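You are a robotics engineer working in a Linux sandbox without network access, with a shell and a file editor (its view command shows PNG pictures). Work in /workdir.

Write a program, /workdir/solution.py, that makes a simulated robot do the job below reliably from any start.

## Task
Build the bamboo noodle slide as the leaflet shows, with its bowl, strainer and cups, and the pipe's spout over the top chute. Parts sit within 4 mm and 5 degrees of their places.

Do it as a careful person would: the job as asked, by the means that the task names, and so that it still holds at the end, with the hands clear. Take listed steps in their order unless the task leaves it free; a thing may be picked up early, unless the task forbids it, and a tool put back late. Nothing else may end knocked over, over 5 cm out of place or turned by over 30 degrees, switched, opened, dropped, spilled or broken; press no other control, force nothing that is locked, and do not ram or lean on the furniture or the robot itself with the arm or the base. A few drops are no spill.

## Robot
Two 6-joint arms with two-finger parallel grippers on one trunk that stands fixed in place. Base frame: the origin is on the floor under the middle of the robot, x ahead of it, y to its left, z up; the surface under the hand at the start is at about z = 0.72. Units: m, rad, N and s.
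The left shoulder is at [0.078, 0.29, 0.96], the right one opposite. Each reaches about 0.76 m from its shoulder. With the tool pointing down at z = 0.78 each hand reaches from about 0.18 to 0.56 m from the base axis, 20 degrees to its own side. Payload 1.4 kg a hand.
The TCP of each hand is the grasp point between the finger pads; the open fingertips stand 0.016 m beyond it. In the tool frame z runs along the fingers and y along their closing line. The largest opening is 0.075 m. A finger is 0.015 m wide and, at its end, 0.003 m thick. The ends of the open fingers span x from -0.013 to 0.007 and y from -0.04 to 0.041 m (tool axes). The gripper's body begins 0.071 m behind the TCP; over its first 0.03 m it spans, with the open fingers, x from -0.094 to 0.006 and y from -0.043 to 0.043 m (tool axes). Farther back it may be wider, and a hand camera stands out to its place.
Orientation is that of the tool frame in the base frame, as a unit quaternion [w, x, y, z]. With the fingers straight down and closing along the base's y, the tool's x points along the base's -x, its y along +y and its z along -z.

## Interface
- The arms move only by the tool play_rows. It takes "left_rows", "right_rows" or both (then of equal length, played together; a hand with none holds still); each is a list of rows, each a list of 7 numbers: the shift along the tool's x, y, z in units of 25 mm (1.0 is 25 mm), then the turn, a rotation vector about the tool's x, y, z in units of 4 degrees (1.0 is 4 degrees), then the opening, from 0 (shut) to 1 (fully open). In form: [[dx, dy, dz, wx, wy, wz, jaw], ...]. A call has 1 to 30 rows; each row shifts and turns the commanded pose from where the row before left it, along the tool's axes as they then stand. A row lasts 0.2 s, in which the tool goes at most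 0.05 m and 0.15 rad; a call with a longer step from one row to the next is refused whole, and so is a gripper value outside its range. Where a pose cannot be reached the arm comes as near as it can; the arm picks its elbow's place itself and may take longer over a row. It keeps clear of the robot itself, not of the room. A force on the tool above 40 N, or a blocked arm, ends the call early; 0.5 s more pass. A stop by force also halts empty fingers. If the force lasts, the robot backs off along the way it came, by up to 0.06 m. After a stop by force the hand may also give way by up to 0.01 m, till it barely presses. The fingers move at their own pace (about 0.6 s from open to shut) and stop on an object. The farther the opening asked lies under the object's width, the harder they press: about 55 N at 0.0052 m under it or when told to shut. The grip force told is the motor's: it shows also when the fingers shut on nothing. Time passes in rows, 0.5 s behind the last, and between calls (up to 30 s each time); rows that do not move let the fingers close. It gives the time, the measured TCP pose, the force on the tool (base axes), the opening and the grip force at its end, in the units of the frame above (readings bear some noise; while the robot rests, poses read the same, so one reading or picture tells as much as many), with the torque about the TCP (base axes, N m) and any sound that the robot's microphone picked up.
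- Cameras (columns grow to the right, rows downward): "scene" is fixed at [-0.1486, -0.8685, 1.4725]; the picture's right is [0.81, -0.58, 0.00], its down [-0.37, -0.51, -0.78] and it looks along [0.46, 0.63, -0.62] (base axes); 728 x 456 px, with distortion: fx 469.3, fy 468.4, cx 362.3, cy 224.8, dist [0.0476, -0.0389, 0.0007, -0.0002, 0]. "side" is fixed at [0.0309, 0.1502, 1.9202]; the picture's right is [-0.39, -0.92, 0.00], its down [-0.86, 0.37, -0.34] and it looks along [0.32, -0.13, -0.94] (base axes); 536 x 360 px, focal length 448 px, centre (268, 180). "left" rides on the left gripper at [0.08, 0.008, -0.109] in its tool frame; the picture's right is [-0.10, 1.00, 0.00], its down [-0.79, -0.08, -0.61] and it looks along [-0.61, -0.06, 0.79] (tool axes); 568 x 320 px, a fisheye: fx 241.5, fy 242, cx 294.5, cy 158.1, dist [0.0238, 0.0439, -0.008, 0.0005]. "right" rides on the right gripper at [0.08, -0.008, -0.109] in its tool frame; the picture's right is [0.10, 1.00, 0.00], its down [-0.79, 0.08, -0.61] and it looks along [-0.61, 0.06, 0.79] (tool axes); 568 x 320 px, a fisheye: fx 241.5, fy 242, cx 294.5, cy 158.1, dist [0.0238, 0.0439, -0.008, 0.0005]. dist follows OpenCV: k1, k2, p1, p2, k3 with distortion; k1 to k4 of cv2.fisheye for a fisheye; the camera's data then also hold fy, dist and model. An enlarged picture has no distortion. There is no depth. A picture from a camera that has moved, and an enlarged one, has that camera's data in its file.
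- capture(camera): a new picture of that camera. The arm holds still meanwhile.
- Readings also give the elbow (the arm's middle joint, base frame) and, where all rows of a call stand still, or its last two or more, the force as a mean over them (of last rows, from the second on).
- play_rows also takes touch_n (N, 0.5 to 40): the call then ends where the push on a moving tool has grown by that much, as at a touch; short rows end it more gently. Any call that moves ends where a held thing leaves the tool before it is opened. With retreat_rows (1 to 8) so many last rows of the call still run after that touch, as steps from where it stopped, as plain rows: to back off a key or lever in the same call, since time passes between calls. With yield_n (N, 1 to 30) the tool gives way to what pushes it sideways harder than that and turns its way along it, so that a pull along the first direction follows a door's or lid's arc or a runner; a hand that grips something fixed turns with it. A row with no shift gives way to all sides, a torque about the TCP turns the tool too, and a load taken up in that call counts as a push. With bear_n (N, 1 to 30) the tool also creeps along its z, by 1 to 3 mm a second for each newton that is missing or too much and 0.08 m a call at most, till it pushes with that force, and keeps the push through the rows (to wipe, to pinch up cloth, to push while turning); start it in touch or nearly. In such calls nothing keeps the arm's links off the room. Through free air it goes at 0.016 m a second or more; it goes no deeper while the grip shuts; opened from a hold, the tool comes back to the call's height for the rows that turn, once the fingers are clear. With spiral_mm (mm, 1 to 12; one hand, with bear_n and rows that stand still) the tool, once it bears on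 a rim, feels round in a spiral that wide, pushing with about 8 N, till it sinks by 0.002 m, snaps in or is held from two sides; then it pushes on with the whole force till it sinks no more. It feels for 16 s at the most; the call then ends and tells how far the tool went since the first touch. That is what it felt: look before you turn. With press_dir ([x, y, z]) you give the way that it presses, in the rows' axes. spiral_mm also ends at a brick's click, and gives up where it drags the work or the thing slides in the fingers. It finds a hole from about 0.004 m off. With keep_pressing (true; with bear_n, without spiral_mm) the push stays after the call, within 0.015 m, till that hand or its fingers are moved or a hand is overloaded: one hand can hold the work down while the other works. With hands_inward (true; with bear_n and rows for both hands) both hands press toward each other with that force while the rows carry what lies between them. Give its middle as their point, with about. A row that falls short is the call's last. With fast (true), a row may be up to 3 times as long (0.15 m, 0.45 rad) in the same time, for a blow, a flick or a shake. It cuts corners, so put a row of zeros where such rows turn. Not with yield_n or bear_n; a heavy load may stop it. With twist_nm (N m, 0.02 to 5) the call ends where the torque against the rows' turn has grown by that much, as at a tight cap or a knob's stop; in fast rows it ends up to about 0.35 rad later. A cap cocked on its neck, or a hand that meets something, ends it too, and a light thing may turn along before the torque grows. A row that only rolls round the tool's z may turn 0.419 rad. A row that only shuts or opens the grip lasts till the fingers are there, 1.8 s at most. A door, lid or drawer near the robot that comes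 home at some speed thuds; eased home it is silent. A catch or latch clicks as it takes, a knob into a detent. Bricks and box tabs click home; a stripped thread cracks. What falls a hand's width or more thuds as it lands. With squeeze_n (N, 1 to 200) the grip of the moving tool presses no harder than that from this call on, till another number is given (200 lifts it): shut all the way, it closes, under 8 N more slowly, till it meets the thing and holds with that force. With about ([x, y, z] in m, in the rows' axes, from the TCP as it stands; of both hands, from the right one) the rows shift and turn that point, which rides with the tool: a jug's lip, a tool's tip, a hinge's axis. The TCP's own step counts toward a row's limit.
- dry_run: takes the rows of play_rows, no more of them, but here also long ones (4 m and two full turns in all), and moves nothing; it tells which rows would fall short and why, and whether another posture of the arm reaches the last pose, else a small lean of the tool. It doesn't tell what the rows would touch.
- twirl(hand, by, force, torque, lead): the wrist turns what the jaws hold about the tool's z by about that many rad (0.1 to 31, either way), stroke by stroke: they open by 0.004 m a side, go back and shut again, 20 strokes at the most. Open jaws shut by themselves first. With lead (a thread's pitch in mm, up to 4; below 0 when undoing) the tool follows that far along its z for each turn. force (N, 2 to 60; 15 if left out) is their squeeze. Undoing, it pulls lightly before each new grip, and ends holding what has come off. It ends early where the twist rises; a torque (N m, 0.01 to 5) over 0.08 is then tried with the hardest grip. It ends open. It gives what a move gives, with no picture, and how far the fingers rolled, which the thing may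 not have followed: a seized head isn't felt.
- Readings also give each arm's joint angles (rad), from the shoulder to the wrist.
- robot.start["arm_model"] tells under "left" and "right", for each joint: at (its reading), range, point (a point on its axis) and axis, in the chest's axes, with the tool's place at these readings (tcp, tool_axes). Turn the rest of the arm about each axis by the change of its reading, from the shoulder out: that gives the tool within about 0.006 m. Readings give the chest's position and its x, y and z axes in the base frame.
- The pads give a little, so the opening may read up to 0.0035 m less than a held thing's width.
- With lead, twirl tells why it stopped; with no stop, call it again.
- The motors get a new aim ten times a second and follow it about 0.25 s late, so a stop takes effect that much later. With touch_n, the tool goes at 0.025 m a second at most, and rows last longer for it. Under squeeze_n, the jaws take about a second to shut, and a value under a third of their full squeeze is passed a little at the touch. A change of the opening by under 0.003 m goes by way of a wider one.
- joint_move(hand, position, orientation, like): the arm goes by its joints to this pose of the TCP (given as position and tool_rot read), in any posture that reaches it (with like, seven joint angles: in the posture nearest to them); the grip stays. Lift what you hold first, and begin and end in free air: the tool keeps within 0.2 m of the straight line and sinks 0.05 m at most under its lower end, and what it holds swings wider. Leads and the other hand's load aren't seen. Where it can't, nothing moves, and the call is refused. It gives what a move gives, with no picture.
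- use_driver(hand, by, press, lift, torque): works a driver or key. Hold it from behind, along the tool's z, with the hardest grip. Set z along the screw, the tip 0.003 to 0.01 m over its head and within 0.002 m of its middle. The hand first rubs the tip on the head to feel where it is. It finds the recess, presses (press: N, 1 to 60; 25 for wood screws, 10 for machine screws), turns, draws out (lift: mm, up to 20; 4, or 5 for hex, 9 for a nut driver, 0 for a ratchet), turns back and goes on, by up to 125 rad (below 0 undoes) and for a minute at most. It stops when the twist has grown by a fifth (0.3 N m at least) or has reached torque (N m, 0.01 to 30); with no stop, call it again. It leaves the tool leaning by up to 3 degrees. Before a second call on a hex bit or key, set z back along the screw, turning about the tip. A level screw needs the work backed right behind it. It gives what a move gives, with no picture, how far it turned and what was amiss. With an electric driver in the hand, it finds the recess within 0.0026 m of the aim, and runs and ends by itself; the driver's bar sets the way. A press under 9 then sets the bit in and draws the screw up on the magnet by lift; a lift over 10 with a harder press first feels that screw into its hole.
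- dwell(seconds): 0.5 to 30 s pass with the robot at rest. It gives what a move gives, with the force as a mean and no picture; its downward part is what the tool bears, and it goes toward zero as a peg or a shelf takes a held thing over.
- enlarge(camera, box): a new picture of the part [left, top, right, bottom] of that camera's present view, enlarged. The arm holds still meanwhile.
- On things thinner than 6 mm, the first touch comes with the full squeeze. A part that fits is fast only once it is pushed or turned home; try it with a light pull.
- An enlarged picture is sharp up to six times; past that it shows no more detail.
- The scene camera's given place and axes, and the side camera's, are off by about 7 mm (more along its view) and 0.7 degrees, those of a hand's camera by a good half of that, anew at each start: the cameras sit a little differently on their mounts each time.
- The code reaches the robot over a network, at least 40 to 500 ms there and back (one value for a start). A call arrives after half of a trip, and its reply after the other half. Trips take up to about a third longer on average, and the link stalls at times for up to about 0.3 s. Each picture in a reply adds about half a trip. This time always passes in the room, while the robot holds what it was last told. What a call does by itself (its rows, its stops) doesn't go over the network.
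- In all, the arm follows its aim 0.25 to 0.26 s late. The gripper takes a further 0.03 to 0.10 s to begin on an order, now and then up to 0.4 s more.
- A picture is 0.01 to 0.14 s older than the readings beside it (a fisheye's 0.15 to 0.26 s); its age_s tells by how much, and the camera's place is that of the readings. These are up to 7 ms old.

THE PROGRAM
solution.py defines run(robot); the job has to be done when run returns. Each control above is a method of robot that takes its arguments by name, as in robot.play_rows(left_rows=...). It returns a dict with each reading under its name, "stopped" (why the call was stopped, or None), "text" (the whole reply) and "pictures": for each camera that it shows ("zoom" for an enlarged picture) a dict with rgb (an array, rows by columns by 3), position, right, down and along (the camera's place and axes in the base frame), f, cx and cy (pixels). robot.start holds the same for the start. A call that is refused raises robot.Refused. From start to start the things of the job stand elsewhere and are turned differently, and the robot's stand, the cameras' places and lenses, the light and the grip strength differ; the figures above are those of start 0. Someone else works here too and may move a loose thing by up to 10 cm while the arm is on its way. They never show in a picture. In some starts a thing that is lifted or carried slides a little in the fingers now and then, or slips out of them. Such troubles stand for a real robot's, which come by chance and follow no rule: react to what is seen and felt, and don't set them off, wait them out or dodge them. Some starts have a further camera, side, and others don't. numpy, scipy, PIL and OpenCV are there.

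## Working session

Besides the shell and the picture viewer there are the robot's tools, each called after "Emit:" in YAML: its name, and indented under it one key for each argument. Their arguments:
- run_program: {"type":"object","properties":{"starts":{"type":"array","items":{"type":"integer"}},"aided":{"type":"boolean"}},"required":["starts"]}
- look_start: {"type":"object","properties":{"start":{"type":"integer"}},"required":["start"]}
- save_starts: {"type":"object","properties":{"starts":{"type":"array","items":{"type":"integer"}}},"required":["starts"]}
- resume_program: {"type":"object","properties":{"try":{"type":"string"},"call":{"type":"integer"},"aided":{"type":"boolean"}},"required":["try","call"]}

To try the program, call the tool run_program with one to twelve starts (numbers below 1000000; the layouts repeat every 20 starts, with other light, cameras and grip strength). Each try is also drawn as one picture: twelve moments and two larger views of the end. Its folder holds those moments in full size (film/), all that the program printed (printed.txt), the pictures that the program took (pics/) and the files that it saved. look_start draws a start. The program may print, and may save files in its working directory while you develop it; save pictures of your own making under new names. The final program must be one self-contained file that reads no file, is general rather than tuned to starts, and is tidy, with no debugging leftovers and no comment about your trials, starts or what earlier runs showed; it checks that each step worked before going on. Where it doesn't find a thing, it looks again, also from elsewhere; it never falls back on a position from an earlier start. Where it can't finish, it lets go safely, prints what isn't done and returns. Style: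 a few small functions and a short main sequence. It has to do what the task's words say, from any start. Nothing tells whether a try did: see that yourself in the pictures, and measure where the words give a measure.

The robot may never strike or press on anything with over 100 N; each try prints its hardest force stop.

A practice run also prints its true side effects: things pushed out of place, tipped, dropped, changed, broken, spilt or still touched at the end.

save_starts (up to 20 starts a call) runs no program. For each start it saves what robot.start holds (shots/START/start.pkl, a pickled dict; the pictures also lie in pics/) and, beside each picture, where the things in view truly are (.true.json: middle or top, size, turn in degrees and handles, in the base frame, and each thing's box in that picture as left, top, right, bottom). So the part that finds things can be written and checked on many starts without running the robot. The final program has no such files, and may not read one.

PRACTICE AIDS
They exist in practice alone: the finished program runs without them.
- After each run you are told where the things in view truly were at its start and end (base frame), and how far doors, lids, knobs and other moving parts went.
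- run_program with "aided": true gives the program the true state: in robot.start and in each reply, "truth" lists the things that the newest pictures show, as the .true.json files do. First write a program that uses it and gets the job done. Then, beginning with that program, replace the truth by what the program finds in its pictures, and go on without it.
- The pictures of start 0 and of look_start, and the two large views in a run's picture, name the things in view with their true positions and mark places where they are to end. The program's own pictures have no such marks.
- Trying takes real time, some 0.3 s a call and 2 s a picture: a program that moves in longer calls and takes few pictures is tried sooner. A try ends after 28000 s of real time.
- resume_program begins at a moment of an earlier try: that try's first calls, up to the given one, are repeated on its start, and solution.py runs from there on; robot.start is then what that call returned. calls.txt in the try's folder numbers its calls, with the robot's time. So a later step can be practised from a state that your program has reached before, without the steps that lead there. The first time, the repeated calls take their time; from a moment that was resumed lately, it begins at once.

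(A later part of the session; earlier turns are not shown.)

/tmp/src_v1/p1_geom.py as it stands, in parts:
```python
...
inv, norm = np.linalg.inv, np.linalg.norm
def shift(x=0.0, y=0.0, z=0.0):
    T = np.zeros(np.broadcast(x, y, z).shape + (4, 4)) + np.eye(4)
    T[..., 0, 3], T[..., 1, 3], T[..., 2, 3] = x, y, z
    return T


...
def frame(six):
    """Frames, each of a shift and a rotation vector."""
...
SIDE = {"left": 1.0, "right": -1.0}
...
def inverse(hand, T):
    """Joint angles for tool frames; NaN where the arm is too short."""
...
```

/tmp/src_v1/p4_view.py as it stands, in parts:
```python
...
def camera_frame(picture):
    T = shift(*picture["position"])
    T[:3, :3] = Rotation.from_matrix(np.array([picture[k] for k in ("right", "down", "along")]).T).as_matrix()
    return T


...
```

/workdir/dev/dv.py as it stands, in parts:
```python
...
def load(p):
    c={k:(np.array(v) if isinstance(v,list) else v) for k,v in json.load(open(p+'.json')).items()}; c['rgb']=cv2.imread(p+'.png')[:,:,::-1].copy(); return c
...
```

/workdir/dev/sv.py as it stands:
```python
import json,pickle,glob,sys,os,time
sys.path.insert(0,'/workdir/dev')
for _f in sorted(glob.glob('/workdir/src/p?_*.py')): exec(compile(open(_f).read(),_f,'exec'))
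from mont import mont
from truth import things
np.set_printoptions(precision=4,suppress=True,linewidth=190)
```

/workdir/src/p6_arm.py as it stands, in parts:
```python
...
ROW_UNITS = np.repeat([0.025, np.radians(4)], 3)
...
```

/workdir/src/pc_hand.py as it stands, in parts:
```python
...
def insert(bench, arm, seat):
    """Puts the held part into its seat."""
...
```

View /workdir/runs/012_start1/film.png

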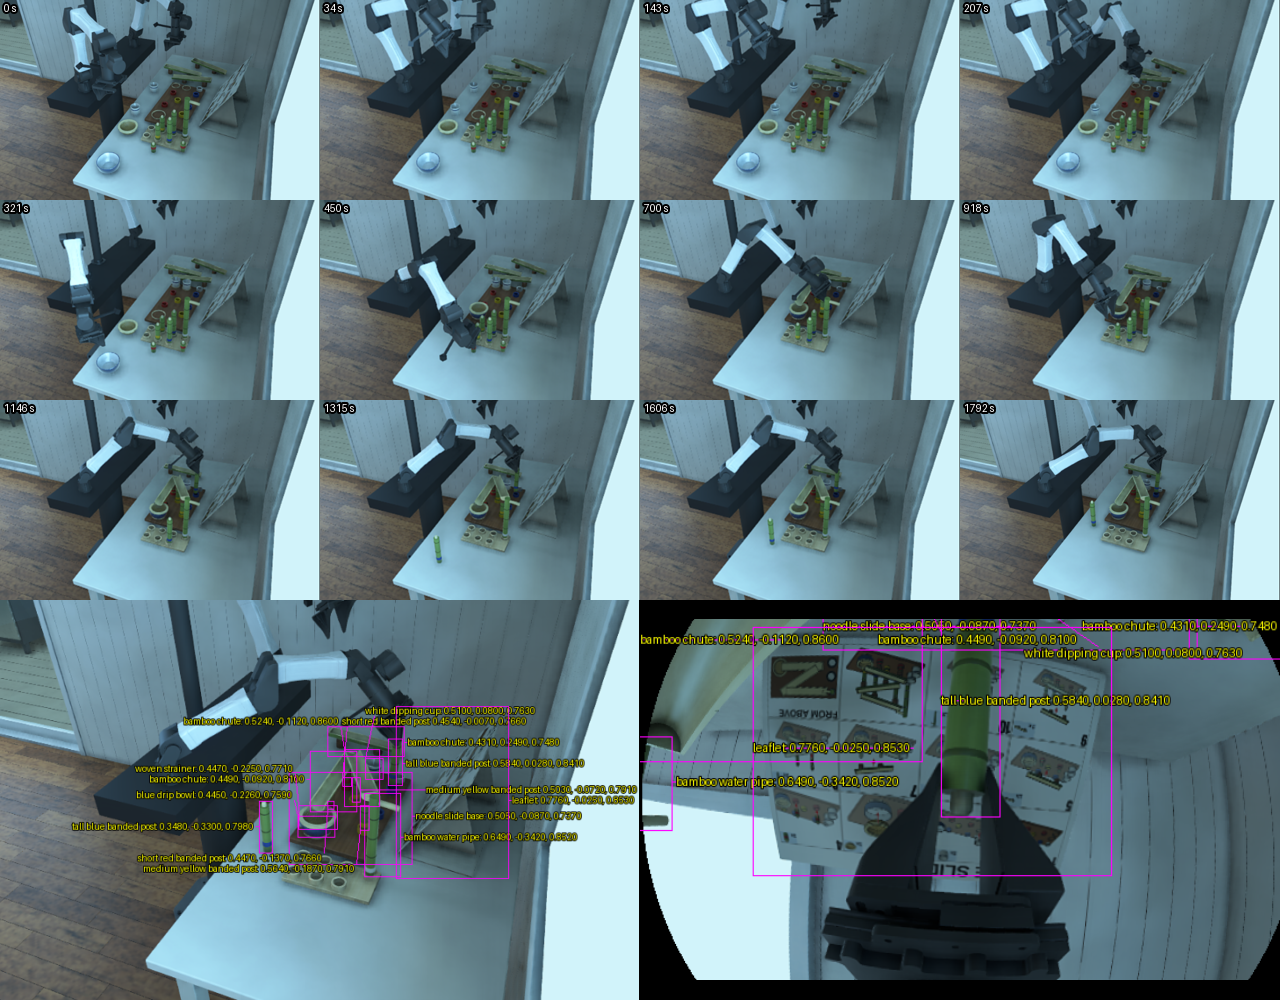

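```bash
cd /workdir; cat /tmp/t16.txt; grep -v " see " runs/012_start1/notes.txt | sed -n 1,135p | cut -c1-130
```

```text
{'cup': 7, 'bowl': 10, 'strainer': 20, 'chute': 262, 'red': 20, 'yellow': 56, 'blue': 65, 'pipe': 243}
0 72s cup:r1.7 cup:l2.4 bow:r1.4 str:r4.8 red:r1.8 red:r1.8 chu:l1.7 yel:r1.4 yel:r1.8 chu:r2.0 blu:r1.5 blu:r1.4 chu:l5.9> chu:l2.5 pip:r5.1> pip:l1.6
1 61s cup:l1.4 cup:r1.6 bow:r1.4 str:r4.8 red:r2.0 red:r5.0 chu:l1.5 yel:r1.6 yel:r1.7 chu:l2.2 blu:r1.8 blu:r1.5 chu:l3.8 pip:r5.4> pip:l1.8
2 59s cup:l1.4 cup:l1.5 bow:r1.4 str:r4.8 red:r1.8 red:r1.8 chu:l1.8 yel:r1.6 yel:r1.7 chu:r1.7 blu:r1.5 blu:r1.5 chu:l5.9> chu:r2.4 pip:r6.2> pip:l2.0
3 75s cup:l1.4 cup:l1.5 bow:r1.4 str:r4.8 red:r1.9 red:r1.9 chu:l2.0 yel:r1.6 yel:r2.1 chu:l5.5> chu:r2.0 blu:r5.3> blu:l1.7 blu:r2.8 chu:linf pip:r5.9> pip:l2.3
4 83s cup:l1.4 cup:l1.5 bow:r1.4 str:r4.8 red:r1.9 red:r4.8 chu:l1.6 yel:r1.6 yel:r1.8 chu:l2.0 blu:r5.1> blu:l1.6 blu:r9.0 chu:l4.1 pip:r12.2> pip:l8.3
5 75s cup:l1.4 cup:l1.4 bow:r1.4 str:r4.9 red:r2.0 red:r1.7 chu:l1.4 yel:r1.7 yel:r1.8 chu:l2.3 blu:l1.8 blu:r2.8 chu:l2.0 pip:r5.2> pip:l1.6
6 65s cup:r1.5 cup:l3.2 bow:r1.4 str:r5.2 red:r1.8 red:r1.7 chu:l1.4 yel:r1.5 yel:r1.8 chu:l1.6 blu:r1.6 blu:r1.5 chu:l2.2 pip:r5.1> pip:l1.5
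7 77s cup:l1.4 cup:l1.5 bow:r1.4 str:r4.9 red:l1.8 red:r1.8 chu:l1.7 yel:r1.7 yel:r2.2 chu:r2.3 blu:r3.4 blu:r6.4> blu:r2.6 chu:l6.9 pip:r5.9> pip:l2.4
8 85s cup:l1.4 cup:l1.5 bow:r1.4 str:r4.8 red:r1.8 red:linf chu:l1.9 yel:r1.6 yel:r1.8 chu:r2.1 blu:r2.1 blu:r2.6 chu:l7.7> chu:r4.3 pip:r5.5> pip:l1.7
9 81s cup:l1.4 cup:l1.4 bow:r1.4 str:r4.8 red:r1.9 red:r1.8 chu:l1.5 yel:r1.6 yel:r1.8 chu:l1.6 blu:r5.1> blu:l1.6 blu:r2.8 chu:l3.1 pip:r16.3> pip:l12.6
10 52s cup:l1.4 cup:l1.4 bow:r1.4 str:r4.9 red:r1.9 red:l3.1 chu:l1.5 yel:r1.6 yel:r1.6 chu:l2.1 blu:r3.0 blu:r2.0 chu:l6.4> chu:r2.8 pip:r5.2> pip:l1.8
11 37s cup:l1.4 cup:l1.5 bow:r1.4 str:r4.8 red:l1.9 red:r3.0 chu:l1.6 yel:r1.6 yel:r3.8 chu:l3.1 blu:r2.7 blu:r2.4 chu:l4.8 pip:r2.1
12 51s cup:l1.4 cup:l1.4 bow:r1.4 str:r4.9 red:l1.7 red:r1.8 chu:l1.5 yel:r1.6 yel:r1.7 chu:l2.1 blu:r3.5 blu:r2.6 chu:l7.1> chu:l3.2 pip:r6.1> pip:l2.1
13 110s cup:l1.4 cup:r1.5 bow:r1.4 str:r4.8 red:r1.8 red:r1.8 chu:r1.5 yel:r1.6 yel:r6.0> yel:r1.4 chu:l3.8 blu:r1.6 blu:r1.5 chu:l3.5 pip:r1.7
14 41s cup:l1.4 cup:l1.5 bow:r1.4 str:r4.8 red:r1.9 red:linf chu:l1.7 yel:r1.6 yel:r1.7 chu:l3.4 blu:r2.6 blu:r1.9 chu:l8.3> chu:l4.5 pip:r5.6> pip:l1.8
15 37s cup:r1.5 cup:r1.4 bow:r1.6 str:r7.9 red:r2.0 red:r2.7 chu:l4.4 yel:r1.6 yel:r1.6 chu:l1.6 blu:r1.6 blu:r1.6 chu:l2.0 pip:r1.7
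16 45s cup:l1.4 cup:l1.4 bow:r1.4 str:r4.9 red:r1.9 red:r1.8 chu:l1.5 yel:r1.6 yel:r1.8 chu:l2.1 blu:l3.6 blu:r2.7 chu:l3.1 pip:r6.1> pip:l2.2
17 107s cup:l1.4 cup:l5.1 bow:r1.5 str:r4.8 red:l1.7 red:r2.0 chu:l1.5 yel:r1.6 yel:r2.9 chu:l1.6 blu:r4.9> blu:l1.5 blu:r2.6 chu:l3.4 pip:r4.7
18 85s cup:l1.4 cup:l1.5 bow:r1.4 str:r4.9 red:r1.9 red:r1.9 chu:l2.0 yel:r1.7 yel:r1.7 chu:l3.3 blu:r5.2> blu:l1.7 blu:r2.8 chu:linf pip:r6.6> pip:r2.3
19 51s cup:l1.4 cup:l1.4 bow:r1.4 str:r4.8 red:r1.8 red:r2.0 chu:l1.6 yel:r1.5 yel:r1.7 chu:l1.9 blu:r1.5 blu:r2.0 chu:l5.4> chu:r2.0 pip:r1.7
51 176s move cup left 1.43 [2.3 1.3 44.0 | 173.9 46.6 0.0] True
57 196s at grasp [-0.5 -0.9 -1.1 | 0.0 -0.1 -0.1]
58 198s gap 0.0499
61 203s in hand cup 41 0.536 0.536
61 203s slid [1.0 0.1 0.5 | -1.6 -1.3 -0.1]
63 207s in hand cup 41 0.55 0.55
63 207s slid [0.5 -0.7 -0.9 | 0.9 0.7 -0.1]
66 211s hover cup [4.6 1.3 14.3 | -0.4 0.5 0.0]
68 215s ran up cup [0.2 -3.1 8.9 | -0.7 -0.1 0.0] [ 6 16 12 12 12  9] [ 4 30 18 16  9  8]
70 218s ran up cup [0.9 -0.9 11.1 | -0.2 0.0 0.0] [ 6 16 12 12 12  9] [ 5 30 18 17  9  9]
72 222s ran up cup [2.2 1.6 12.6 | 0.6 -0.2 0.0] [ 6 18 11 12 12  9] [ 6 30 18 14 10 11]
74 226s ran up cup [-0.0 -0.7 10.6 | -0.5 -0.0 0.0] [ 6 16 13 12 12  9] [ 5 30 18 17  9 11]
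75 228s lowered cup 0.0005 [-0.2 -0.8 0.1 | -0.4 -0.0 0.0] [-0.4 -0.4  1.5]
76 230s lowered cup -0.002 [-0.3 -0.3 -0.7 | -0.3 -0.1 0.0] [-0.7 -0.5  3.6]
78 230s seen down cup [0.0 -0.2 -0.6 | -0.4 0.1 -0.0]
84 238s released cup [-0.5 -0.1 -0.4 | -0.3 0.2 -0.0]
84 238s move cup left 1.59 [-0.1 -0.3 43.0 | 115.4 88.5 -47.8] True
94 256s at grasp [-0.9 0.7 -0.3 | -0.3 -0.2 0.0]
95 258s gap 0.0481
98 263s in hand cup 41 0.572 0.61
98 263s slid [0.8 -0.5 -2.0 | 2.1 0.3 1.5]
100 270s in hand cup 1 0.639 0.639
100 270s slid [-0.3 1.2 -1.1 | -0.4 -2.4 0.6]
104 273s hover cup [-5.1 -8.8 10.7 | -1.3 0.6 0.0]
106 277s ran up cup [-0.9 -3.0 7.6 | -0.5 0.5 -0.0] [ 6 20 14 10  9  7] [ 7 36 20 21 16 10]
108 281s ran up cup [-2.0 -3.2 7.3 | -0.8 0.3 -0.0] [ 6 18 14 10  9  7] [ 7 36 20 21 17  9]
110 284s ran up cup [-0.7 -2.0 9.6 | -0.4 0.1 0.0] [ 6 18 14 10  9  7] [ 7 36 20 22 16  9]
112 288s ran up cup [-1.6 -2.5 9.5 | -0.7 0.0 0.0] [ 6 17 15 10  9  7] [ 6 36 20 22 14  9]
114 291s ran up cup [-0.8 -1.7 9.5 | -0.4 -0.0 0.0] [ 6 16 15 10  9  7] [ 5 36 20 22 13  8]
116 295s ran up cup [-1.8 -3.3 8.4 | -0.7 0.1 -0.0] [ 6 15 14 10  9  7] [ 5 36 20 22 13  8]
117 297s lowered cup 0.0005 [-1.4 -2.2 5.4 | -0.4 0.0 -0.0] [-1.8 -0.1  5.3]
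118 300s lowered cup -0.002 [-0.2 -0.1 1.1 | 0.1 -0.3 -0.0] [-0.5 -0.2  2.9]
121 300s seen down cup [-0.5 -0.2 0.8 | 0.0 0.1 -0.0]
128 306s released cup [0.1 -0.0 -0.4 | -0.1 -0.2 -0.0]
128 306s move bowl right 1.43 [-31.3 33.3 38.0 | 159.4 66.0 4.6] True
139 333s at grasp [0.4 -0.2 -0.5 | -0.1 0.1 -0.1]
140 334s gap 0.0049
143 338s in hand bowl 41 0.548 0.575
143 338s slid [-2.5 -0.6 1.4 | -2.8 0.6 1.8]
145 347s in hand bowl 41 0.606 0.7
145 347s slid [4.4 0.2 0.3 | -0.0 -0.1 4.9]
150 351s hover bowl [-0.6 -1.3 11.8 | -1.6 0.1 -0.0]
152 355s ran up bowl [0.0 -1.7 8.6 | -0.3 -0.8 0.0] [ 6 14  9  8 12  9] [ 8 31 19 15 16 12]
154 359s ran up bowl [-0.6 -2.1 9.7 | -0.3 0.1 0.0] [ 6 13  7  8 12  9] [ 8 31 19 16 15 14]
156 362s ran up bowl [0.5 -2.0 9.7 | -0.3 -0.3 0.0] [ 6 13  7  8 12  9] [ 8 31 19 17 17 14]
158 366s ran up bowl [-0.3 -0.7 11.0 | 0.1 0.0 -0.0] [ 6 13  6  8 12  9] [ 8 31 19 15 16 13]
159 369s lowered bowl 0.0005 [-0.3 -1.1 0.2 | 0.1 0.1 -0.0] [0.8 0.9 1.6]
160 370s lowered bowl -0.002 [-0.3 -1.6 -1.5 | 0.2 0.1 -0.0] [0.  0.1 2.2]
164 370s seen down bowl [-0.4 -1.2 -0.4 | 0.1 0.4 0.0]
170 378s released bowl [-0.5 -1.4 -0.4 | -0.2 0.0 0.0]
170 378s move strainer right 3.46 [-44.0 -11.9 40.5 | 108.1 140.8 4.9] True
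176 390s at grasp [-0.9 2.3 -0.1 | -0.4 -0.3 -0.1]
177 391s gap 0.0104
180 396s in hand strainer 1 0.833 0.833
180 396s slid [-0.4 0.9 0.2 | -3.2 4.2 5.0]
183 404s in hand strainer 1 0.691 0.691
183 404s slid [-0.2 0.3 0.3 | -0.1 -0.1 -0.7]
187 407s hover strainer [-2.3 3.5 21.1 | 0.8 0.0 -0.0]
189 411s ran up strainer [-1.9 2.8 16.1 | 0.5 0.4 0.0] [ 5 19 11  8 12  7] [ 9 26 19  9 14 13]
191 415s ran up strainer [-0.8 0.1 15.6 | -0.1 0.5 0.0] [ 5 19 12  8 12  7] [ 7 26 19 11 11 13]
192 418s lowered strainer 0.002 [-1.9 0.9 1.8 | 0.0 0.8 0.0] [0.8 0.5 2.2]
193 420s lowered strainer 0.002 [-1.8 0.8 1.8 | 0.0 0.8 0.0] [-1.8  0.5  1. ]
196 420s seen down strainer [-1.6 0.5 1.5 | 0.1 0.6 -0.0]
202 427s released strainer [-1.1 -0.0 0.1 | -0.4 0.0 -0.0]
202 427s move red right 2.12 [-1.3 -2.2 37.3 | -69.2 119.8 28.7] True
210 452s at grasp [-2.1 -2.5 -2.6 | 0.5 0.3 -0.6]
211 453s gap 0.0226
214 458s in hand red 41 0.482 0.515
214 458s slid [-0.4 -2.2 1.2 | 0.6 2.4 -0.9]
217 471s in hand red 41 0.611 0.636
217 471s slid [-0.7 0.1 1.5 | -0.4 2.0 0.2]
221 474s hover red [-1.9 -1.2 26.3 | 2.4 -1.0 -0.0]
223 478s ran up red [-0.6 -1.1 20.9 | -0.2 -0.2 0.0] [ 5 19 18  9 16  8] [ 8 29 20 14 14 12]
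224 482s lowered red 0.006 [-0.3 -0.9 6.6 | -0.6 -0.3 0.0] [-0.6 -0.3  2.5]
225 484s lowered red -0.003 [0.2 -1.2 -1.0 | -0.7 -0.5 -0.0] [-1.5 -0.9  3.9]
226 484s seen down red [0.4 -0.3 -0.4 | 0.0 -0.7 -0.0]
232 490s released red [1.1 0.4 -0.1 | 0.3 0.1 0.0]
232 490s move red right 6.9 [-5.0 -5.0 44.1 | -140.8 -58.3 -58.3] True
243 520s at grasp [0.4 -0.2 0.3 | -0.0 -0.2 -0.0]
244 521s gap 0.0224
247 525s in hand red 41 0.605 0.73
247 525s slid [-3.9 0.3 6.4 | -1.2 7.9 1.7]
251 545s in hand red 1 0.712 0.712
251 545s slid [0.3 -0.1 -0.8 | -0.2 1.6 -0.1]
255 548s hover red [0.2 -6.8 26.5 | -4.2 0.1 0.0]
257 552s ran up red [1.0 -3.4 16.9 | -0.9 -0.2 -0.0] [ 4 19 18  6 16  7] [ 9 35 27 11 11 15]
259 555s ran up red [0.1 -2.1 19.8 | -0.4 -0.3 0.0] [ 4 16 18  6 16  7] [ 9 35 27 13 12 16]
261 559s ran up red [-0.5 -2.1 21.2 | -0.4 -0.0 0.0] [ 4 16 18  6 16  7] [ 9 35 27 15 11 16]
263 563s ran up red [0.0 -0.1 22.1 | -0.0 -0.2 0.0] [ 4 16 19  6 16  7] [ 9 35 27 16 13 16]
264 566s lowered red 0.006 [1.0 1.5 10.0 | 0.5 -0.6 0.0] [-0.3 -0.7  2.9]
265 569s lowered red -0.003 [1.4 1.6 -0.5 | 0.6 -0.7 0.0] [-2.5 -2.2  5. ]
268 569s seen down red [1.9 1.1 1.0 | -1.1 0.6 0.0]
274 576s released red [-0.4 -0.1 -0.3 | 0.3 0.1 0.0]
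274 576s move chute left 1.5 [-22.1 -0.0 48.2 | 0.0 150.0 0.0] True
285 604s at grasp [-0.2 1.5 -0.8 | -0.1 -0.0 -0.0]
286 605s gap 0.045
289 610s in hand chute 1 0.801 0.801
289 610s slid [-0.7 1.7 -0.3 | 0.4 -0.0 -0.3]
291 616s in hand chute 1 0.782 0.782
291 616s slid [-0.0 0.0 -0.1 | -0.0 -0.1 0.0]
296 618s hover chute [-1.7 -0.4 17.3 | -0.4 0.4 -0.1]
298 623s ran up chute [-0.9 0.1 13.9 | -0.0 0.3 0.1] [ 7 21 12 10  9  7] [ 6 37 21 17 17 11]
299 626s lowered chute 0.00375 [-1.4 -0.5 3.0 | -0.2 0.4 0.1] [-0.8  0.3  1.1]
300 628s lowered chute -0.003 [0.5 0.1 -0.9 | -0.1 0.1 -0.1] [0.4 0.5 3. ]
304 628s seen down chute [0.3 0.4 -0.8 | -0.1 0.0 -0.0]
311 635s released chute [0.3 0.3 -0.6 | 0.0 -0.1 -0.0]
311 635s move yellow right 1.59 [-2.5 0.7 87.3 | 17.6 134.1 -7.3] True
322 668s at grasp [-1.0 3.1 -1.7 | -0.5 -0.2 -0.1]
323 669s gap 0.0226
326 673s in hand yellow 1 0.66 0.66
326 673s slid [0.5 1.8 0.1 | 0.3 -0.1 -1.0]
328 682s in hand yellow 41 0.619 0.619
328 682s slid [-0.0 0.0 0.0 | 0.2 0.2 -0.1]
332 685s hover yellow [0.8 -5.4 23.6 | -0.7 -0.6 0.0]
334 689s ran up yellow [-1.3 -2.9 20.8 | -0.1 -0.2 0.0] [ 4 20 15  7 16  7] [ 9 33 20 18 13 16]
336 693s ran up yellow [-0.3 -3.7 20.9 | -0.4 -0.3 -0.0] [ 4 22 12  7 16  7] [ 9 33 20 19 16 17]
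338 696s ran up yellow [-2.1 -1.9 20.0 | -0.2 -0.1 0.0] [ 4 20 11  7 16  7] [ 9 33 20 19 14 15]
340 700s ran up yellow [-2.2 -0.2 24.7 | 0.1 -0.1 0.0] [ 4 22 12  7 16  7] [ 9 33 20 20 16 16]
342 703s ran up yellow [-3.5 -0.4 22.9 | 0.1 0.1 0.0] [ 4 23 12  7 16  7] [ 9 33 20 20 15 17]
344 707s ran up yellow [-2.1 -1.7 21.5 | -0.4 -0.3 -0.0] [ 4 22 14  7 16  7] [ 9 33 20 21 17 17]
345 710s lowered yellow 0.006 [-5.5 3.5 16.3 | 0.9 0.4 0.0] [-0.1  1.1  4.6]
348 710s seen down yellow [-5.5 2.7 16.4 | 0.4 0.5 -0.0]
350 714s in hand yellow 1 0.661 0.661
350 714s slid [0.0 0.1 0.4 | 0.1 -0.2 -0.0]
354 716s hover yellow [-2.2 -4.3 24.2 | -0.4 -0.2 -0.0]
356 720s ran up yellow [-2.5 -1.5 21.9 | -0.1 -0.0 -0.0] [ 4 23 12  7 16  7] [ 9 33 20 20 18 17]
358 723s ran up yellow [-2.6 -2.7 20.9 | -0.4 -0.1 0.0] [ 4 22 13  7 16  7] [ 9 33 20 21 17 16]
360 727s ran up yellow [-2.5 -1.5 22.1 | -0.1 0.0 0.0] [ 4 24 11  7 16  7] [ 9 33 20 21 17 17]
362 730s ran up yellow [-2.0 -1.3 22.6 | -0.1 0.0 -0.0] [ 4 25 11  7 16  7] [ 9 33 20 21 17 17]
364 734s ran up yellow [-2.7 -0.4 22.0 | -0.0 0.1 0.0] [ 4 24 11  7 16  7] [ 9 33 20 21 16 17]
366 738s ran up yellow [-1.6 -1.2 21.2 | -0.3 -0.0 -0.0] [ 4 23 13  7 16  7] [ 9 33 20 22 14 15]
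367 741s lowered yellow 0.006 [-2.0 0.8 12.5 | 0.6 0.1 0.0] [-0.8 -0.3  3.5]
370 741s seen down yellow [-0.8 0.4 12.8 | 0.3 0.3 0.0]
372 744s in hand yellow 1 0.63 0.63
372 744s slid [-0.1 0.2 0.4 | 0.1 -0.1 0.0]
```

```bash
cd /workdir; grep -v " see " runs/012_start1/notes.txt | sed -n 136,262p | grep -v "in hand" | cut -c1-115; tail -22 runs/012_start1/notes.txt | cut -c1-150
```

```text
376 746s hover yellow [3.0 0.3 26.3 | -0.0 -0.5 -0.0]
378 750s ran up yellow [-2.4 -2.1 21.0 | -0.1 -0.0 -0.0] [ 4 24 11  7 16  7] [ 9 33 20 21 14 16]
380 754s ran up yellow [-2.3 -1.1 22.0 | 0.0 0.1 0.0] [ 4 25  9  7 16  7] [ 9 33 20 20 14 17]
382 758s ran up yellow [-2.8 -2.3 19.9 | -0.2 -0.1 -0.0] [ 4 25  7  7 16  7] [ 9 33 20 18 15 17]
384 761s ran up yellow [-2.8 -0.1 22.6 | 0.0 -0.2 0.0] [ 4 25  9  7 16  7] [ 9 33 20 20 17 17]
386 764s ran up yellow [-3.0 -0.4 22.4 | -0.1 0.0 -0.0] [ 4 24 11  7 16  7] [ 9 33 20 21 17 17]
388 768s ran up yellow [-2.3 -0.7 23.6 | -0.0 -0.1 0.0] [ 4 25 12  7 16  7] [ 9 33 20 21 17 17]
389 772s lowered yellow 0.006 [-2.4 0.5 12.2 | 0.6 0.0 0.0] [-1.9 -1.1  6.6]
392 772s seen down yellow [-0.7 0.7 13.0 | 0.5 -0.2 0.0]
394 775s slid [-0.1 0.1 0.4 | 0.0 0.0 0.0]
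398 777s hover yellow [-2.0 -2.6 25.0 | -0.3 0.1 -0.0]
400 781s ran up yellow [-2.7 -1.7 20.1 | -0.2 -0.1 -0.0] [ 4 25 11  7 16  7] [ 9 33 20 20 19 17]
402 784s ran up yellow [-2.9 -1.1 20.1 | 0.0 0.1 0.0] [ 4 24  9  7 16  7] [ 9 33 20 17 17 17]
404 788s ran up yellow [-2.3 -1.7 21.9 | -0.1 -0.1 0.0] [ 4 25  8  7 16  7] [ 9 33 20 17 17 17]
406 792s ran up yellow [-1.9 -1.1 20.7 | -0.1 0.1 0.0] [ 4 25  7  7 16  7] [ 9 33 20 16 16 17]
408 795s ran up yellow [-1.7 -0.4 21.3 | 0.0 -0.1 -0.0] [ 4 25  6  7 16  7] [ 9 33 20 16 16 16]
409 798s lowered yellow 0.006 [-1.4 0.6 12.7 | 0.4 -0.0 -0.0] [-1.8  0.   4.8]
412 798s seen down yellow [-0.8 0.5 12.9 | 0.1 -0.1 0.0]
413 802s SETBACK the yellow does not go into its seat
417 812s slid [-0.0 0.2 0.3 | 0.1 -0.4 -0.0]
423 824s released yellow [0.6 -0.1 0.4 | -0.2 0.7 -0.0]
427 824s move yellow right 1.59 [1.5 1.5 73.5 | 159.8 66.2 -21.0] True
437 854s at grasp [1.2 -1.8 0.6 | 0.2 -0.2 -0.4]
438 855s gap 0.0226
441 860s slid [-0.5 -1.7 0.8 | -0.4 -0.2 -0.4]
444 870s slid [-0.2 -0.1 0.1 | 0.4 0.0 -0.0]
448 874s hover yellow [-3.6 1.0 28.9 | 0.8 0.5 -0.0]
450 878s ran up yellow [-2.2 -1.1 22.3 | 0.1 -0.1 -0.0] [ 4 31  2  7 16  7] [ 9 27 25  4 11 15]
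452 881s ran up yellow [-2.7 -2.7 19.2 | -0.4 -0.0 -0.0] [ 4 31  2  7 16  7] [ 9 27 25  4 10 14]
454 885s ran up yellow [-1.6 -2.1 20.7 | -0.2 -0.2 -0.0] [ 4 32  2  7 16  7] [ 9 27 25  3 11 15]
456 888s ran up yellow [-2.0 -4.3 19.4 | -0.6 -0.1 -0.0] [ 4 33  2  7 16  7] [ 9 27 25  3 11 15]
458 892s ran up yellow [-2.1 -3.0 19.2 | -0.7 -0.2 -0.0] [ 4 29  8  7 16  7] [ 9 27 25  8 10 15]
460 896s ran up yellow [-3.4 -1.7 20.3 | -0.4 0.1 0.0] [ 4 27 10  7 16  7] [ 9 27 25 10  9 16]
461 899s lowered yellow 0.006 [-2.3 -1.0 6.8 | -0.2 -0.2 -0.0] [ 1.  -0.8  1.6]
462 901s lowered yellow -0.003 [-2.4 -0.8 -0.1 | -0.2 -0.2 -0.0] [0.9 0.5 4.1]
464 901s seen down yellow [-0.4 -0.4 -0.4 | -0.2 -0.5 0.0]
470 908s released yellow [-0.2 0.1 -0.3 | -0.2 -0.0 0.0]
470 908s move yellow right 1.69 [-2.5 0.7 87.3 | 17.6 134.1 -7.3] True
480 930s at grasp [1.5 3.0 -0.8 | -0.2 0.3 -0.0]
481 931s gap 0.0226
484 936s slid [-1.0 2.1 0.3 | -0.0 0.1 -0.9]
486 946s slid [0.0 -0.1 -0.1 | 0.0 -1.0 0.1]
489 949s hover yellow [-3.3 -2.2 25.7 | -1.0 0.4 -0.0]
491 953s ran up yellow [-2.0 -1.6 22.7 | -0.3 -0.2 -0.0] [ 4 20 17  7 16  7] [ 9 25 22 20 10 17]
493 956s ran up yellow [-0.6 -2.8 20.8 | -0.4 -0.3 -0.0] [ 4 20 18  7 16  7] [ 9 25 22 21 12 17]
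495 960s ran up yellow [-1.6 -2.8 21.0 | -0.4 -0.1 0.0] [ 4 19 19  7 16  7] [ 9 25 22 21 12 17]
497 964s ran up yellow [-1.8 -3.0 21.0 | -0.3 -0.2 -0.0] [ 4 18 20  7 16  7] [ 9 25 22 22 13 18]
499 967s ran up yellow [-1.3 -3.0 20.8 | -0.5 -0.1 -0.0] [ 4 18 20  7 16  7] [ 9 25 22 22 12 18]
501 970s ran up yellow [-0.5 -2.6 21.9 | -0.1 0.0 -0.0] [ 4 20 17  7 16  7] [ 9 25 22 22 12 18]
502 974s lowered yellow 0.006 [-1.1 -0.7 8.9 | 0.2 0.1 0.0] [0.3 0.3 2.9]
503 976s lowered yellow -0.003 [-1.4 -0.3 -0.6 | 0.1 0.0 -0.0] [ 0.  -0.7  5. ]
505 976s seen down yellow [0.0 -0.3 -0.5 | 0.3 -0.2 0.0]
511 983s released yellow [0.1 -0.2 -0.1 | -0.1 0.2 0.0]
511 983s move chute left 2.21 [22.0 0.0 44.2 | 166.3 -0.0 -68.9] True
520 1004s at grasp [0.3 0.0 0.8 | 0.2 0.2 -0.1]
521 1005s gap 0.0447
524 1010s slid [0.6 0.2 0.4 | 1.7 0.0 -1.5]
526 1017s slid [-0.5 -0.6 0.5 | -1.9 0.2 1.7]
531 1019s hover chute [3.6 1.0 20.1 | 0.1 -0.9 0.1]
533 1024s ran up chute [2.5 1.5 15.0 | 0.3 -0.6 0.1] [ 7 17 11 10  9 10] [ 6 35 18 21 16  9]
535 1027s ran up chute [1.8 1.4 14.9 | -0.0 -0.5 0.1] [ 7 17  9 10  9 10] [ 7 35 18 21 19  9]
537 1031s ran up chute [1.5 -0.1 16.4 | 0.3 -0.3 0.1] [ 7 16 10 10  9 10] [ 7 35 18 22 18 10]
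538 1034s lowered chute 0.00375 [1.3 -0.3 5.7 | 0.1 -0.1 0.1] [-0.3 -1.   2.3]
539 1036s lowered chute -0.003 [0.4 -0.5 0.7 | 0.1 0.2 -0.0] [ 0.2 -0.2  2.3]
543 1036s seen down chute [0.9 -0.3 -0.6 | 0.2 -0.0 -0.0]
550 1044s released chute [0.8 -0.2 -0.6 | 0.1 -0.1 0.0]
550 1044s move blue right 2.6 [-7.1 0.0 144.1 | 0.0 135.0 0.0] True
557 1066s at grasp [-1.7 4.1 -1.8 | -0.3 -0.3 -0.3]
558 1067s gap 0.0226
561 1072s slid [1.1 4.2 0.0 | -0.2 0.2 -0.9]
564 1091s slid [-0.3 0.5 0.6 | 0.0 0.5 -0.1]
568 1094s hover blue [0.5 -8.1 16.6 | -1.1 -0.8 0.0]
570 1098s ran up blue [-0.9 -3.5 16.1 | -0.6 -0.6 -0.0] [ 4 21 22  5 16  7] [ 9 32 28 20 13 18]
572 1102s ran up blue [-0.7 -3.8 20.2 | -0.4 -0.4 0.0] [ 4 19 23  5 16  7] [ 9 32 28 21 14 18]
574 1106s ran up blue [-0.4 -6.9 17.4 | -1.0 -0.5 -0.0] [ 4 18 23  5 16  7] [ 9 32 28 21 11 16]
576 1110s ran up blue [-1.2 -3.3 20.0 | -0.3 -0.4 -0.0] [ 4 16 24  5 16  7] [ 9 32 28 22 13 16]
578 1114s ran up blue [-1.3 -5.5 18.8 | -0.6 -0.3 -0.0] [ 4 15 22  5 16  7] [ 9 32 28 22 12 17]
580 1117s ran up blue [-1.7 -3.6 23.3 | -0.4 -0.1 -0.0] [ 4 14 23  5 16  7] [ 9 32 28 22 12 17]
581 1121s lowered blue 0.006 [-2.8 0.1 13.6 | 0.4 0.1 0.0] [0.7 0.6 3.2]
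584 1121s seen down blue [-0.7 -0.6 13.0 | 0.3 -0.1 0.0]
586 1124s slid [-0.3 -0.1 0.4 | -0.4 0.4 -0.5]
590 1126s hover blue [0.0 -5.1 20.7 | -0.6 -0.3 -0.0]
592 1131s ran up blue [-3.2 -2.6 23.5 | -0.1 -0.1 -0.0] [ 4 15 24  5 16  7] [ 9 36 28 22 14 17]
594 1135s ran up blue [-1.9 -4.4 22.5 | -0.4 -0.2 0.0] [ 4 15 24  5 16  7] [ 9 36 28 22 14 17]
596 1139s ran up blue [-0.6 -3.7 23.1 | -0.4 -0.2 0.0] [ 4 16 24  5 16  7] [ 9 36 28 22 12 17]
598 1143s ran up blue [-1.6 -5.1 21.9 | -0.4 -0.3 0.0] [ 4 17 24  5 16  7] [ 9 36 28 22 14 18]
600 1146s ran up blue [-2.6 -4.7 21.5 | -0.4 -0.2 0.0] [ 4 17 24  5 16  7] [ 9 36 28 22 13 18]
602 1150s ran up blue [-1.6 -4.6 21.8 | -0.4 -0.3 0.0] [ 4 18 24  5 16  7] [ 9 36 28 22 13 18]
603 1154s lowered blue 0.006 [-3.9 0.0 15.9 | 0.4 0.1 -0.0] [2.4 2.3 6.1]
606 1154s seen down blue [-1.6 -3.7 16.7 | -1.1 -0.6 0.0]
608 1157s slid [-0.3 0.0 0.3 | -0.6 0.5 -0.7]
612 1159s hover blue [1.0 -6.9 17.9 | -1.0 -0.6 0.0]
614 1163s ran up blue [-1.0 -6.8 18.6 | -0.8 -0.5 -0.0] [ 4 17 24  5 16  7] [ 9 39 28 22 15 18]
616 1167s ran up blue [-2.6 -5.8 21.6 | -0.5 -0.1 0.0] [ 4 19 22  5 16  7] [ 9 39 28 22 14 18]
618 1171s ran up blue [-2.9 -6.0 21.6 | -0.6 -0.2 -0.0] [ 4 19 23  5 16  7] [ 9 39 28 22 12 18]
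620 1175s ran up blue [-1.0 -6.6 16.8 | -0.8 -0.5 -0.0] [ 4 18 21  5 16  7] [ 9 39 28 22 13 18]
622 1179s ran up blue [-2.7 -4.3 22.1 | -0.4 -0.2 -0.0] [ 4 17 22  5 16  7] [ 9 39 28 22 14 18]
624 1183s ran up blue [-2.7 -4.2 21.6 | -0.3 -0.2 0.0] [ 4 18 21  5 16  7] [ 9 39 28 22 14 18]
625 1186s lowered blue 0.006 [-6.7 0.5 16.7 | 0.6 0.6 -0.0] [0.6 0.7 4.6]
628 1186s seen down blue [-4.7 -0.5 16.7 | 0.3 0.2 -0.0]
630 1190s slid [-0.3 -0.1 0.6 | -0.4 0.4 -0.3]
634 1192s hover blue [-1.6 -4.0 24.2 | -0.2 -0.2 -0.0]
636 1196s ran up blue [-3.5 -6.4 20.7 | -0.6 -0.3 0.0] [ 4 18 23  5 16  7] [ 9 39 28 22 14 18]
638 1200s ran up blue [-4.0 -6.8 20.3 | -0.6 -0.3 -0.0] [ 4 17 24  5 16  7] [ 9 39 28 22 17 18]
640 1204s ran up blue [-3.4 -7.5 17.4 | -0.8 -0.3 0.0] [ 4 16 23  5 16  7] [ 9 39 28 22 17 18]
642 1208s ran up blue [-2.6 -6.9 18.6 | -0.8 -0.4 0.0] [ 4 14 24  5 16  7] [ 9 39 28 22 17 18]
644 1212s ran up blue [-3.8 -6.6 20.1 | -0.6 -0.1 -0.0] [ 4 14 23  5 16  7] [ 9 39 28 22 16 18]
646 1216s ran up blue [-3.5 -5.2 23.7 | -0.4 -0.2 0.0] [ 4 15 23  5 16  7] [ 9 39 28 22 16 18]
647 1219s lowered blue 0.006 [-6.0 -2.4 17.5 | 0.2 0.3 0.0] [1.7 0.4 5.1]
650 1219s seen down blue [-4.2 -3.8 16.6 | -0.3 -0.1 -0.0]
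651 1222s SETBACK the blue does not go into its seat
656 1237s slid [-0.4 0.1 0.8 | -0.5 0.4 -0.6]
662 1248s released blue [0.5 0.2 0.5 | -0.4 0.8 0.0]
                 ^^^^^^^^^^^
  File "solution.py", line 1448, in filled
    return not self.bench.base.lost and self.thing is not None and sits(self.thing, self.pose)
                                        ^^^^^^^^^^
  File "solution.py", line 1444, in thing
    return next((thing for thing in self.bench.known(self.kind) if norm(misfit(thing, self.pose)[:3]) < 0.03), None)
  File "solution.py", line 1444, in <genexpr>
    return next((thing for thing in self.bench.known(self.kind) if norm(misfit(thing, self.pose)[:3]) < 0.03), None)
                                                                        ~~~~~~^^^^^^^^^^^^^^^^^^
  File "solution.py", line 1266, in misfit
    return unframe(off @ turn(2, -yaw_of(off)) if thing.kind in ROUND else off)
  File "solution.py", line 52, in unframe
    return np.concatenate([T[..., :3, 3], Rotation.from_matrix(T[..., :3, :3]).as_rotvec()], -1)
                                          ~~~~~~~~~~~~~~~~~~~~^^^^^^^^^^^^^^^^
  File "scipy/spatial/transform/_rotation.pyx", line 1159, in scipy.spatial.transform._rotation.Rotation.from_matrix
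    u, s, vh = gufunc(a, signature=signature)
               ~~~~~~^^^^^^^^^^^^^^^^^^^^^^^^
    raise LinAlgError("SVD did not converge")
numpy.linalg.LinAlgError: SVD did not converge
```

```bash
cd /workdir/dev; cat > leads.py <<'E'
from t9 import *
def moves(d):
    """per play_rows call: index, hand, command path, reading before, reply reading, picture reading"""
    L=pickle.load(open(d+'/log.pkl','rb')); out=[]; st=L[0][2]; T={}; M={}; last={}
    NOM={'left':frame([.0802,.0078,-.1092,-.4964,-.5476,1.6014]),'right':frame([.0802,-.0078,-.1097,-.5336,-.484,1.4156])}
    for h in SIDE:
        T[h]=shift(*st[h+'_position']); T[h][:3,:3]=Rotation.from_quat(np.roll(st[h+'_tool_rot'],-1)).as_matrix()
    for i,(n,k,r) in enumerate(L):
        if n=='play_rows':
            for h in SIDE:
                if h+'_rows' in k:
                    P=[T[h]]
                    for row in np.array(k[h+'_rows']): P.append(P[-1]@frame(row[:6]*ROW_UNITS))
                    T[h]=P[-1]; last[h]=dict(i=i,h=h,c=inverse(h,np.array(P)),q=np.delete(r[h+'_joint angles'],2),pic=None,F=np.array(r[h+'_contact_force']),M=np.array(r[h+'_wrist_torque']),gap=r[h+'_finger_gap'],t=r['time'],stop=r['stopped']); out.append(last[h])
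        elif n=='capture' and k['camera'] in last and last[k['camera']]['pic'] is None:
            h=k['camera']; last[h]['pic']=inverse(h,camera_frame(r['pictures'][h])@inv(NOM[h]))
    return out
if __name__=='__main__':
    o=moves(sys.argv[1]); pickle.dump(o,open(sys.argv[1]+'/moves.pkl','wb')); a,b=map(int,sys.argv[2:4]); f=lambda v:' '.join('%4d'%x for x in np.round(v*1e3))
    prev={}
    for m in o:
        p=prev.get(m['h']); q=m['q'] if m['pic'] is None else m['pic']
        if a<=m['i']<=b: print(m['i'],m['h'][0],'%2d'%(len(m['c'])-1),'last run',f(m['c'][-1]-m['c'][max(-9,-len(m['c']))]),'| lead',f(m['c'][-1]-q),'| dq',f(q-p),'| creep',f(q-m['q']))
        prev[m['h']]=q
    print([m for m in o if m['i']<=b][-1]['c'][-1])
E
python leads.py ../runs/012_start1 325 370; python leads.py ../runs/012_start1 560 604
```

```text
325 r  7 last run    0  -64  -34   93    0    0 | lead  -10  -29  -21    7  -14  -14 | dq    1  -62  -35   93    1   -3 | creep    1   -1   -1    1    1   -1
327 r 20 last run   41  130  143   15  -97 -118 | lead   -1   18   10  -10  -13  -16 | dq  189  209 -317  131 -492 -478 | creep    2    1   -2    2   -1   -1
329 r  7 last run  -22   33   31  -81   -9   -3 | lead  -13   19   18  -28  -17  -10 | dq  -10   32   24  -63   -6   -9 | creep    0    1    0    2    1   -1
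333 r 13 last run  -14   15   13  -26  -21  -12 | lead  -14   23    8  -18  -15  -14 | dq    0    7    9  -25   -7   -2 | creep    0   -1    0    2    1   -1
335 r 13 last run  -14   15   13  -26  -21  -12 | lead  -14   24   11  -24  -20  -18 | dq   -2    1   -9   12    0   -1 | creep    1   -1   -1    1    1   -2
337 r 13 last run  -14   15   13  -26  -21  -12 | lead  -14   19   12  -21  -13  -12 | dq    0    6   -4   -6   -9   -6 | creep    0    0   -2    1    1   -1
339 r 13 last run  -14   15   13  -26  -21  -12 | lead  -15   25   16  -28  -19  -17 | dq    0   -6   -9   12   -1   -3 | creep    0    1   -2    3    1   -1
341 r 13 last run  -14   15   13  -26  -21  -12 | lead  -16   24   13  -20  -17  -18 | dq    1    3    3   -8   -5   -2 | creep    1   -1   -1    2    2    0
343 r 13 last run  -14   15   13  -26  -21  -12 | lead  -17   20   18  -31  -22  -19 | dq   -1    4   -7   14    2   -4 | creep    1    1   -3    2    2   -1
345 r 12 last run    1   15    9  -25    1    1 | lead   -9   37   19  -20   -8  -16 | dq    1   15   15  -51   -9    0 | creep    2    1   -2    2    1    1
349 r  9 last run   -1  -59  -38   56   -6   -1 | lead  -10  -28  -20    8  -15  -16 | dq    0  -33  -22   48   -3   -2 | creep    1    1   -1    1    1   -1
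351 r  6 last run   -8   59   43    7   12  -15 | lead  -16   25    6    8   -4  -16 | dq   -2    6   17    7    1  -14 | creep    1    0   -2    2    0   -1
355 r 13 last run  -14   15   13  -26  -21  -12 | lead  -15   24   12  -23  -19  -18 | dq   -2    9   -1  -15   -6   -4 | creep    1    0   -1    3    1   -1
357 r 13 last run  -14   15   13  -26  -21  -12 | lead  -15   21   15  -30  -16  -14 | dq   -1    3   -6   10   -7   -8 | creep    1    1   -2    2    1   -1
359 r 13 last run  -14   15   13  -26  -21  -12 | lead  -16   24   12  -23  -19  -19 | dq   -2   -2    1   -3   -4   -3 | creep    2    2   -4    3    2    0
361 r 13 last run  -14   15   12  -26  -21  -12 | lead  -14   25   13  -27  -17  -17 | dq   -2    0   -4    5   -4   -5 | creep    2    0   -2    3    1    0
363 r 13 last run  -14   15   12  -26  -21  -12 | lead  -16   23   13  -22  -17  -19 | dq    0    3   -1   -4   -3   -2 | creep    2    1   -1    0    2   -1
365 r 13 last run  -14   15   12  -26  -21  -12 | lead  -13   21   16  -29  -13  -13 | dq   -4    2   -4    9   -7  -10 | creep    2    1   -2    2    1    0
367 r 12 last run    0   15    9  -24    0    1 | lead   -8   38    7  -18  -15  -13 | dq   -1   14   26  -52    0   -1 | creep    1    1   -1    1    2    0
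[ 0.1322  0.6785  1.7337  0.037   1.2471 -0.2786]
560 r  7 last run    5  -35  -56   88    2    2 | lead   -2  -28  -24    2  -13    4 | dq    6  -29  -62   94    1    3 | creep    1    2   -3    1    1    0
562 r 30 last run   87  248   22  -33   -7    0 | lead   -5    2   10  -39  -21    2 | dq  568 -243 -959  505  496  374 | creep    0    0    0    0    0    0
563 r 20 last run   35  217   41  -32  -39   -3 | lead   -2   13   25  -29  -10   -6 | dq  118  736  127 -119 -145  -12 | creep    3    3   -6    5    1   -1
565 r  6 last run  -21  -74  117 -109  -11  -16 | lead  -17  -45   37  -42  -14  -15 | dq   -6  -16  105  -96   -7   -7 | creep    1    3   -5    3    1    0
569 r 14 last run  -13   15   29  -31  -21  -12 | lead  -16    8   39  -36  -15  -20 | dq   -3   10   -9   -8   -4   -4 | creep    0    3   -7    4    1    0
571 r 15 last run  -13   14   29  -30  -21  -12 | lead  -16   16   28  -33  -17  -19 | dq    1  -14   15   -4   -1   -2 | creep    1    1   -2    2    0    0
573 r 15 last run  -13   14   29  -30  -21  -12 | lead  -14   12   30  -38   -8  -15 | dq   -2    2    1    3  -13   -7 | creep    1    3   -4    4    1    0
575 r 15 last run  -13   14   29  -30  -21  -12 | lead  -16   11   32  -33  -15  -16 | dq    0   -5    5  -13    1   -8 | creep    1    3   -8    6    1    0
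577 r 15 last run  -13   13   29  -30  -21  -12 | lead  -15   13   23  -31  -12  -19 | dq   -2   -4   12   -4   -8   -1 | creep    0    1   -3    2    1   -1
579 r 15 last run  -13   13   28  -30  -21  -12 | lead  -15   12   37  -42  -13  -22 | dq   -1   -2  -12    8   -2   -2 | creep    1    1   -4    3    1   -1
581 r 13 last run    1    4   23  -27    1    1 | lead  -11   23   30  -25  -17  -10 | dq    3   -2   50  -61    6   -5 | creep    1    1   -2    3    2   -1
585 r  9 last run   -2  -31  -49   53   -1   -2 | lead   -9  -44    3   -6  -13  -17 | dq   -4    4  -92   78   -2   -1 | creep    0    4   -7    4    2   -1
587 r  6 last run   -4   -3   81  -56   -7   -2 | lead  -13  -44   38  -40  -11  -18 | dq   -1   -3   46  -22   -8    0 | creep    1    3  -10    5    1   -1
591 r 14 last run  -13   13   28  -30  -21  -12 | lead  -17   12   37  -36  -17  -22 | dq    2    1   -6   -4    3    0 | creep    0    4   -7    4    0   -1
593 r 15 last run  -13   13   28  -30  -21  -12 | lead  -15   15   30  -37  -13  -19 | dq   -2   -3    9    1   -7   -4 | creep    0    2   -3    3    0    0
595 r 15 last run  -13   13   28  -30  -21  -12 | lead  -14   16   32  -38  -11  -16 | dq   -2   -2    2   -1   -7   -8 | creep    2    1   -5    4    0   -1
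597 r 15 last run  -13   13   28  -30  -21  -12 | lead  -17   15   33  -40  -17  -23 | dq    2    1    2    0    2    1 | creep    0    2   -6    5    1    0
599 r 15 last run  -13   13   28  -30  -21  -12 | lead  -16   15   31  -34  -11  -18 | dq   -2    0    4   -7   -9   -6 | creep    0    2   -6    4    0   -1
601 r 15 last run  -13   13   28  -30  -21  -12 | lead  -16   15   33  -38  -14  -21 | dq   -1   -2    2    0   -3   -5 | creep    1    4   -7    4    1    0
603 r 12 last run    1    4   23  -28    1    1 | lead  -10   25   44  -32  -13  -10 | dq    3    0   32  -48    1   -6 | creep    1    0   -2    2    0   -1
[0.5721 0.9305 1.0384 0.4604 1.755  0.2282]
```

```bash
cd /workdir/dev; cat > /tmp/a.py <<'E'
import sys; sys.path.insert(0,'/workdir/dev')
from leads import *
o=[m for m in moves('/workdir/runs/011_start2') if m['h']=='right' and m['pic'] is not None][-91:]
for j in range(6):
  for name,rng in(('6row',range(1,61)),('1row',range(61,91))):
    R=[(round((o[i]['c'][-1]-o[i]['c'][0])[j]*1e3),round((o[i]['pic']-o[i-1]['pic'])[j]*1e3),round((o[i]['c'][-1]-o[i]['pic'])[j]*1e3)) for i in rng]
    R=[r for r in R if abs(r[1])>=5]
    print(j,name,'+',[(b,c) for a,b,c in sorted(R,key=lambda r:r[1]) if b>0],'\n        -',[(b,c) for a,b,c in sorted(R,key=lambda r:-r[1]) if b<0])
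E
python /tmp/a.py | tr -d ' ' | cut -c1-260; sed -n 1,30p ../runs/012_start1/notes.txt | cut -c1-100 | awk 'NR%3==1'
```

```text
06row+[(5,4),(5,9),(6,4),(7,5),(10,10),(10,6),(11,2),(14,5)]
-[(-5,2),(-8,-4),(-8,-8),(-11,-6),(-12,-5),(-13,-4),(-489,7)]
01row+[(12,4),(12,4)]
-[(-5,-7),(-6,-8),(-10,-8),(-13,-8)]
16row+[(6,16),(7,22),(10,17),(11,18),(11,22),(12,20),(18,17),(24,22),(32,21),(34,19),(36,21),(37,18),(617,19)]
-[(-5,-27),(-6,-37),(-7,-30),(-14,-27),(-17,-29),(-24,-25),(-30,-31),(-35,-27),(-35,-31),(-35,-30)]
11row+[(5,24),(6,23),(10,21),(21,20),(26,19)]
-[(-8,-28),(-21,-20),(-24,-24)]
26row+[(5,21),(5,13),(5,9),(6,9),(9,12),(9,7),(11,9),(11,7),(13,13),(15,10),(20,13),(21,10),(24,17),(27,10),(27,9),(31,10),(36,13),(195,-15)]
-[(-6,-13),(-7,-16),(-9,-15),(-11,-11),(-11,-15),(-13,-15),(-14,-14),(-15,-23),(-20,-16),(-21,-12),(-28,-3),(-29,-12),(-30,-14)]
21row+[(5,9),(5,2),(11,10),(14,15),(17,4),(25,12)]
-[(-12,-23),(-14,-27),(-23,-28),(-26,-18),(-29,-15),(-30,-27)]
36row+[(6,14),(6,15),(6,11),(7,12),(9,13),(12,11),(14,15),(20,8),(20,13),(22,12),(24,18),(28,19)]
-[(-6,-9),(-7,-5),(-8,-8),(-9,-13),(-9,-13),(-10,-7),(-13,-11),(-13,-8),(-15,-9),(-17,-4),(-20,-9),(-22,-15),(-31,-12),(-739,-5)]
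31row+[(6,23),(8,17),(15,15),(22,17),(26,18),(29,11)]
-[(-6,-7),(-7,-11),(-8,-10),(-8,-11),(-9,-1),(-9,-10),(-11,-8),(-15,0),(-17,-12),(-18,-11),(-33,-11)]
46row+[(7,12),(8,13),(8,8),(8,11),(10,14),(12,13),(14,12),(15,15),(21,12)]
-[(-6,-11),(-7,-9),(-9,-9),(-9,-13),(-10,-10),(-16,-14),(-19,-9),(-73,16)]
41row+[(7,14),(8,13),(9,12),(17,11),(17,12),(17,11)]
-[(-6,-11),(-8,-12),(-11,-8),(-11,-11),(-15,-11),(-19,-12)]
56row+[(5,6),(8,13),(11,11),(13,13),(15,7),(17,8),(20,12),(20,7),(23,7)]
-[(-6,-7),(-6,-7),(-7,-17),(-8,-5),(-11,-11),(-12,-4),(-12,-11),(-13,-6),(-14,-9),(-16,-8),(-21,-11),(-21,-10),(-1189,15)]
51row+[(7,8),(12,6),(12,6),(13,5),(16,6)]
-[(-5,-8),(-7,-11),(-7,-12),(-8,-17)]
6 7s    see left hand 0.84
6 7s    see scene base 0.58
6 7s    see right base 0.62
13 26s    see left base 0.83
21 48s    see right base 0.69
32 68s    see left hand 0.74
32 68s    see side base 0.56
34 125s    see left base 0.68
40 143s    see left base 0.62
47 162s    see right base 0.72
```

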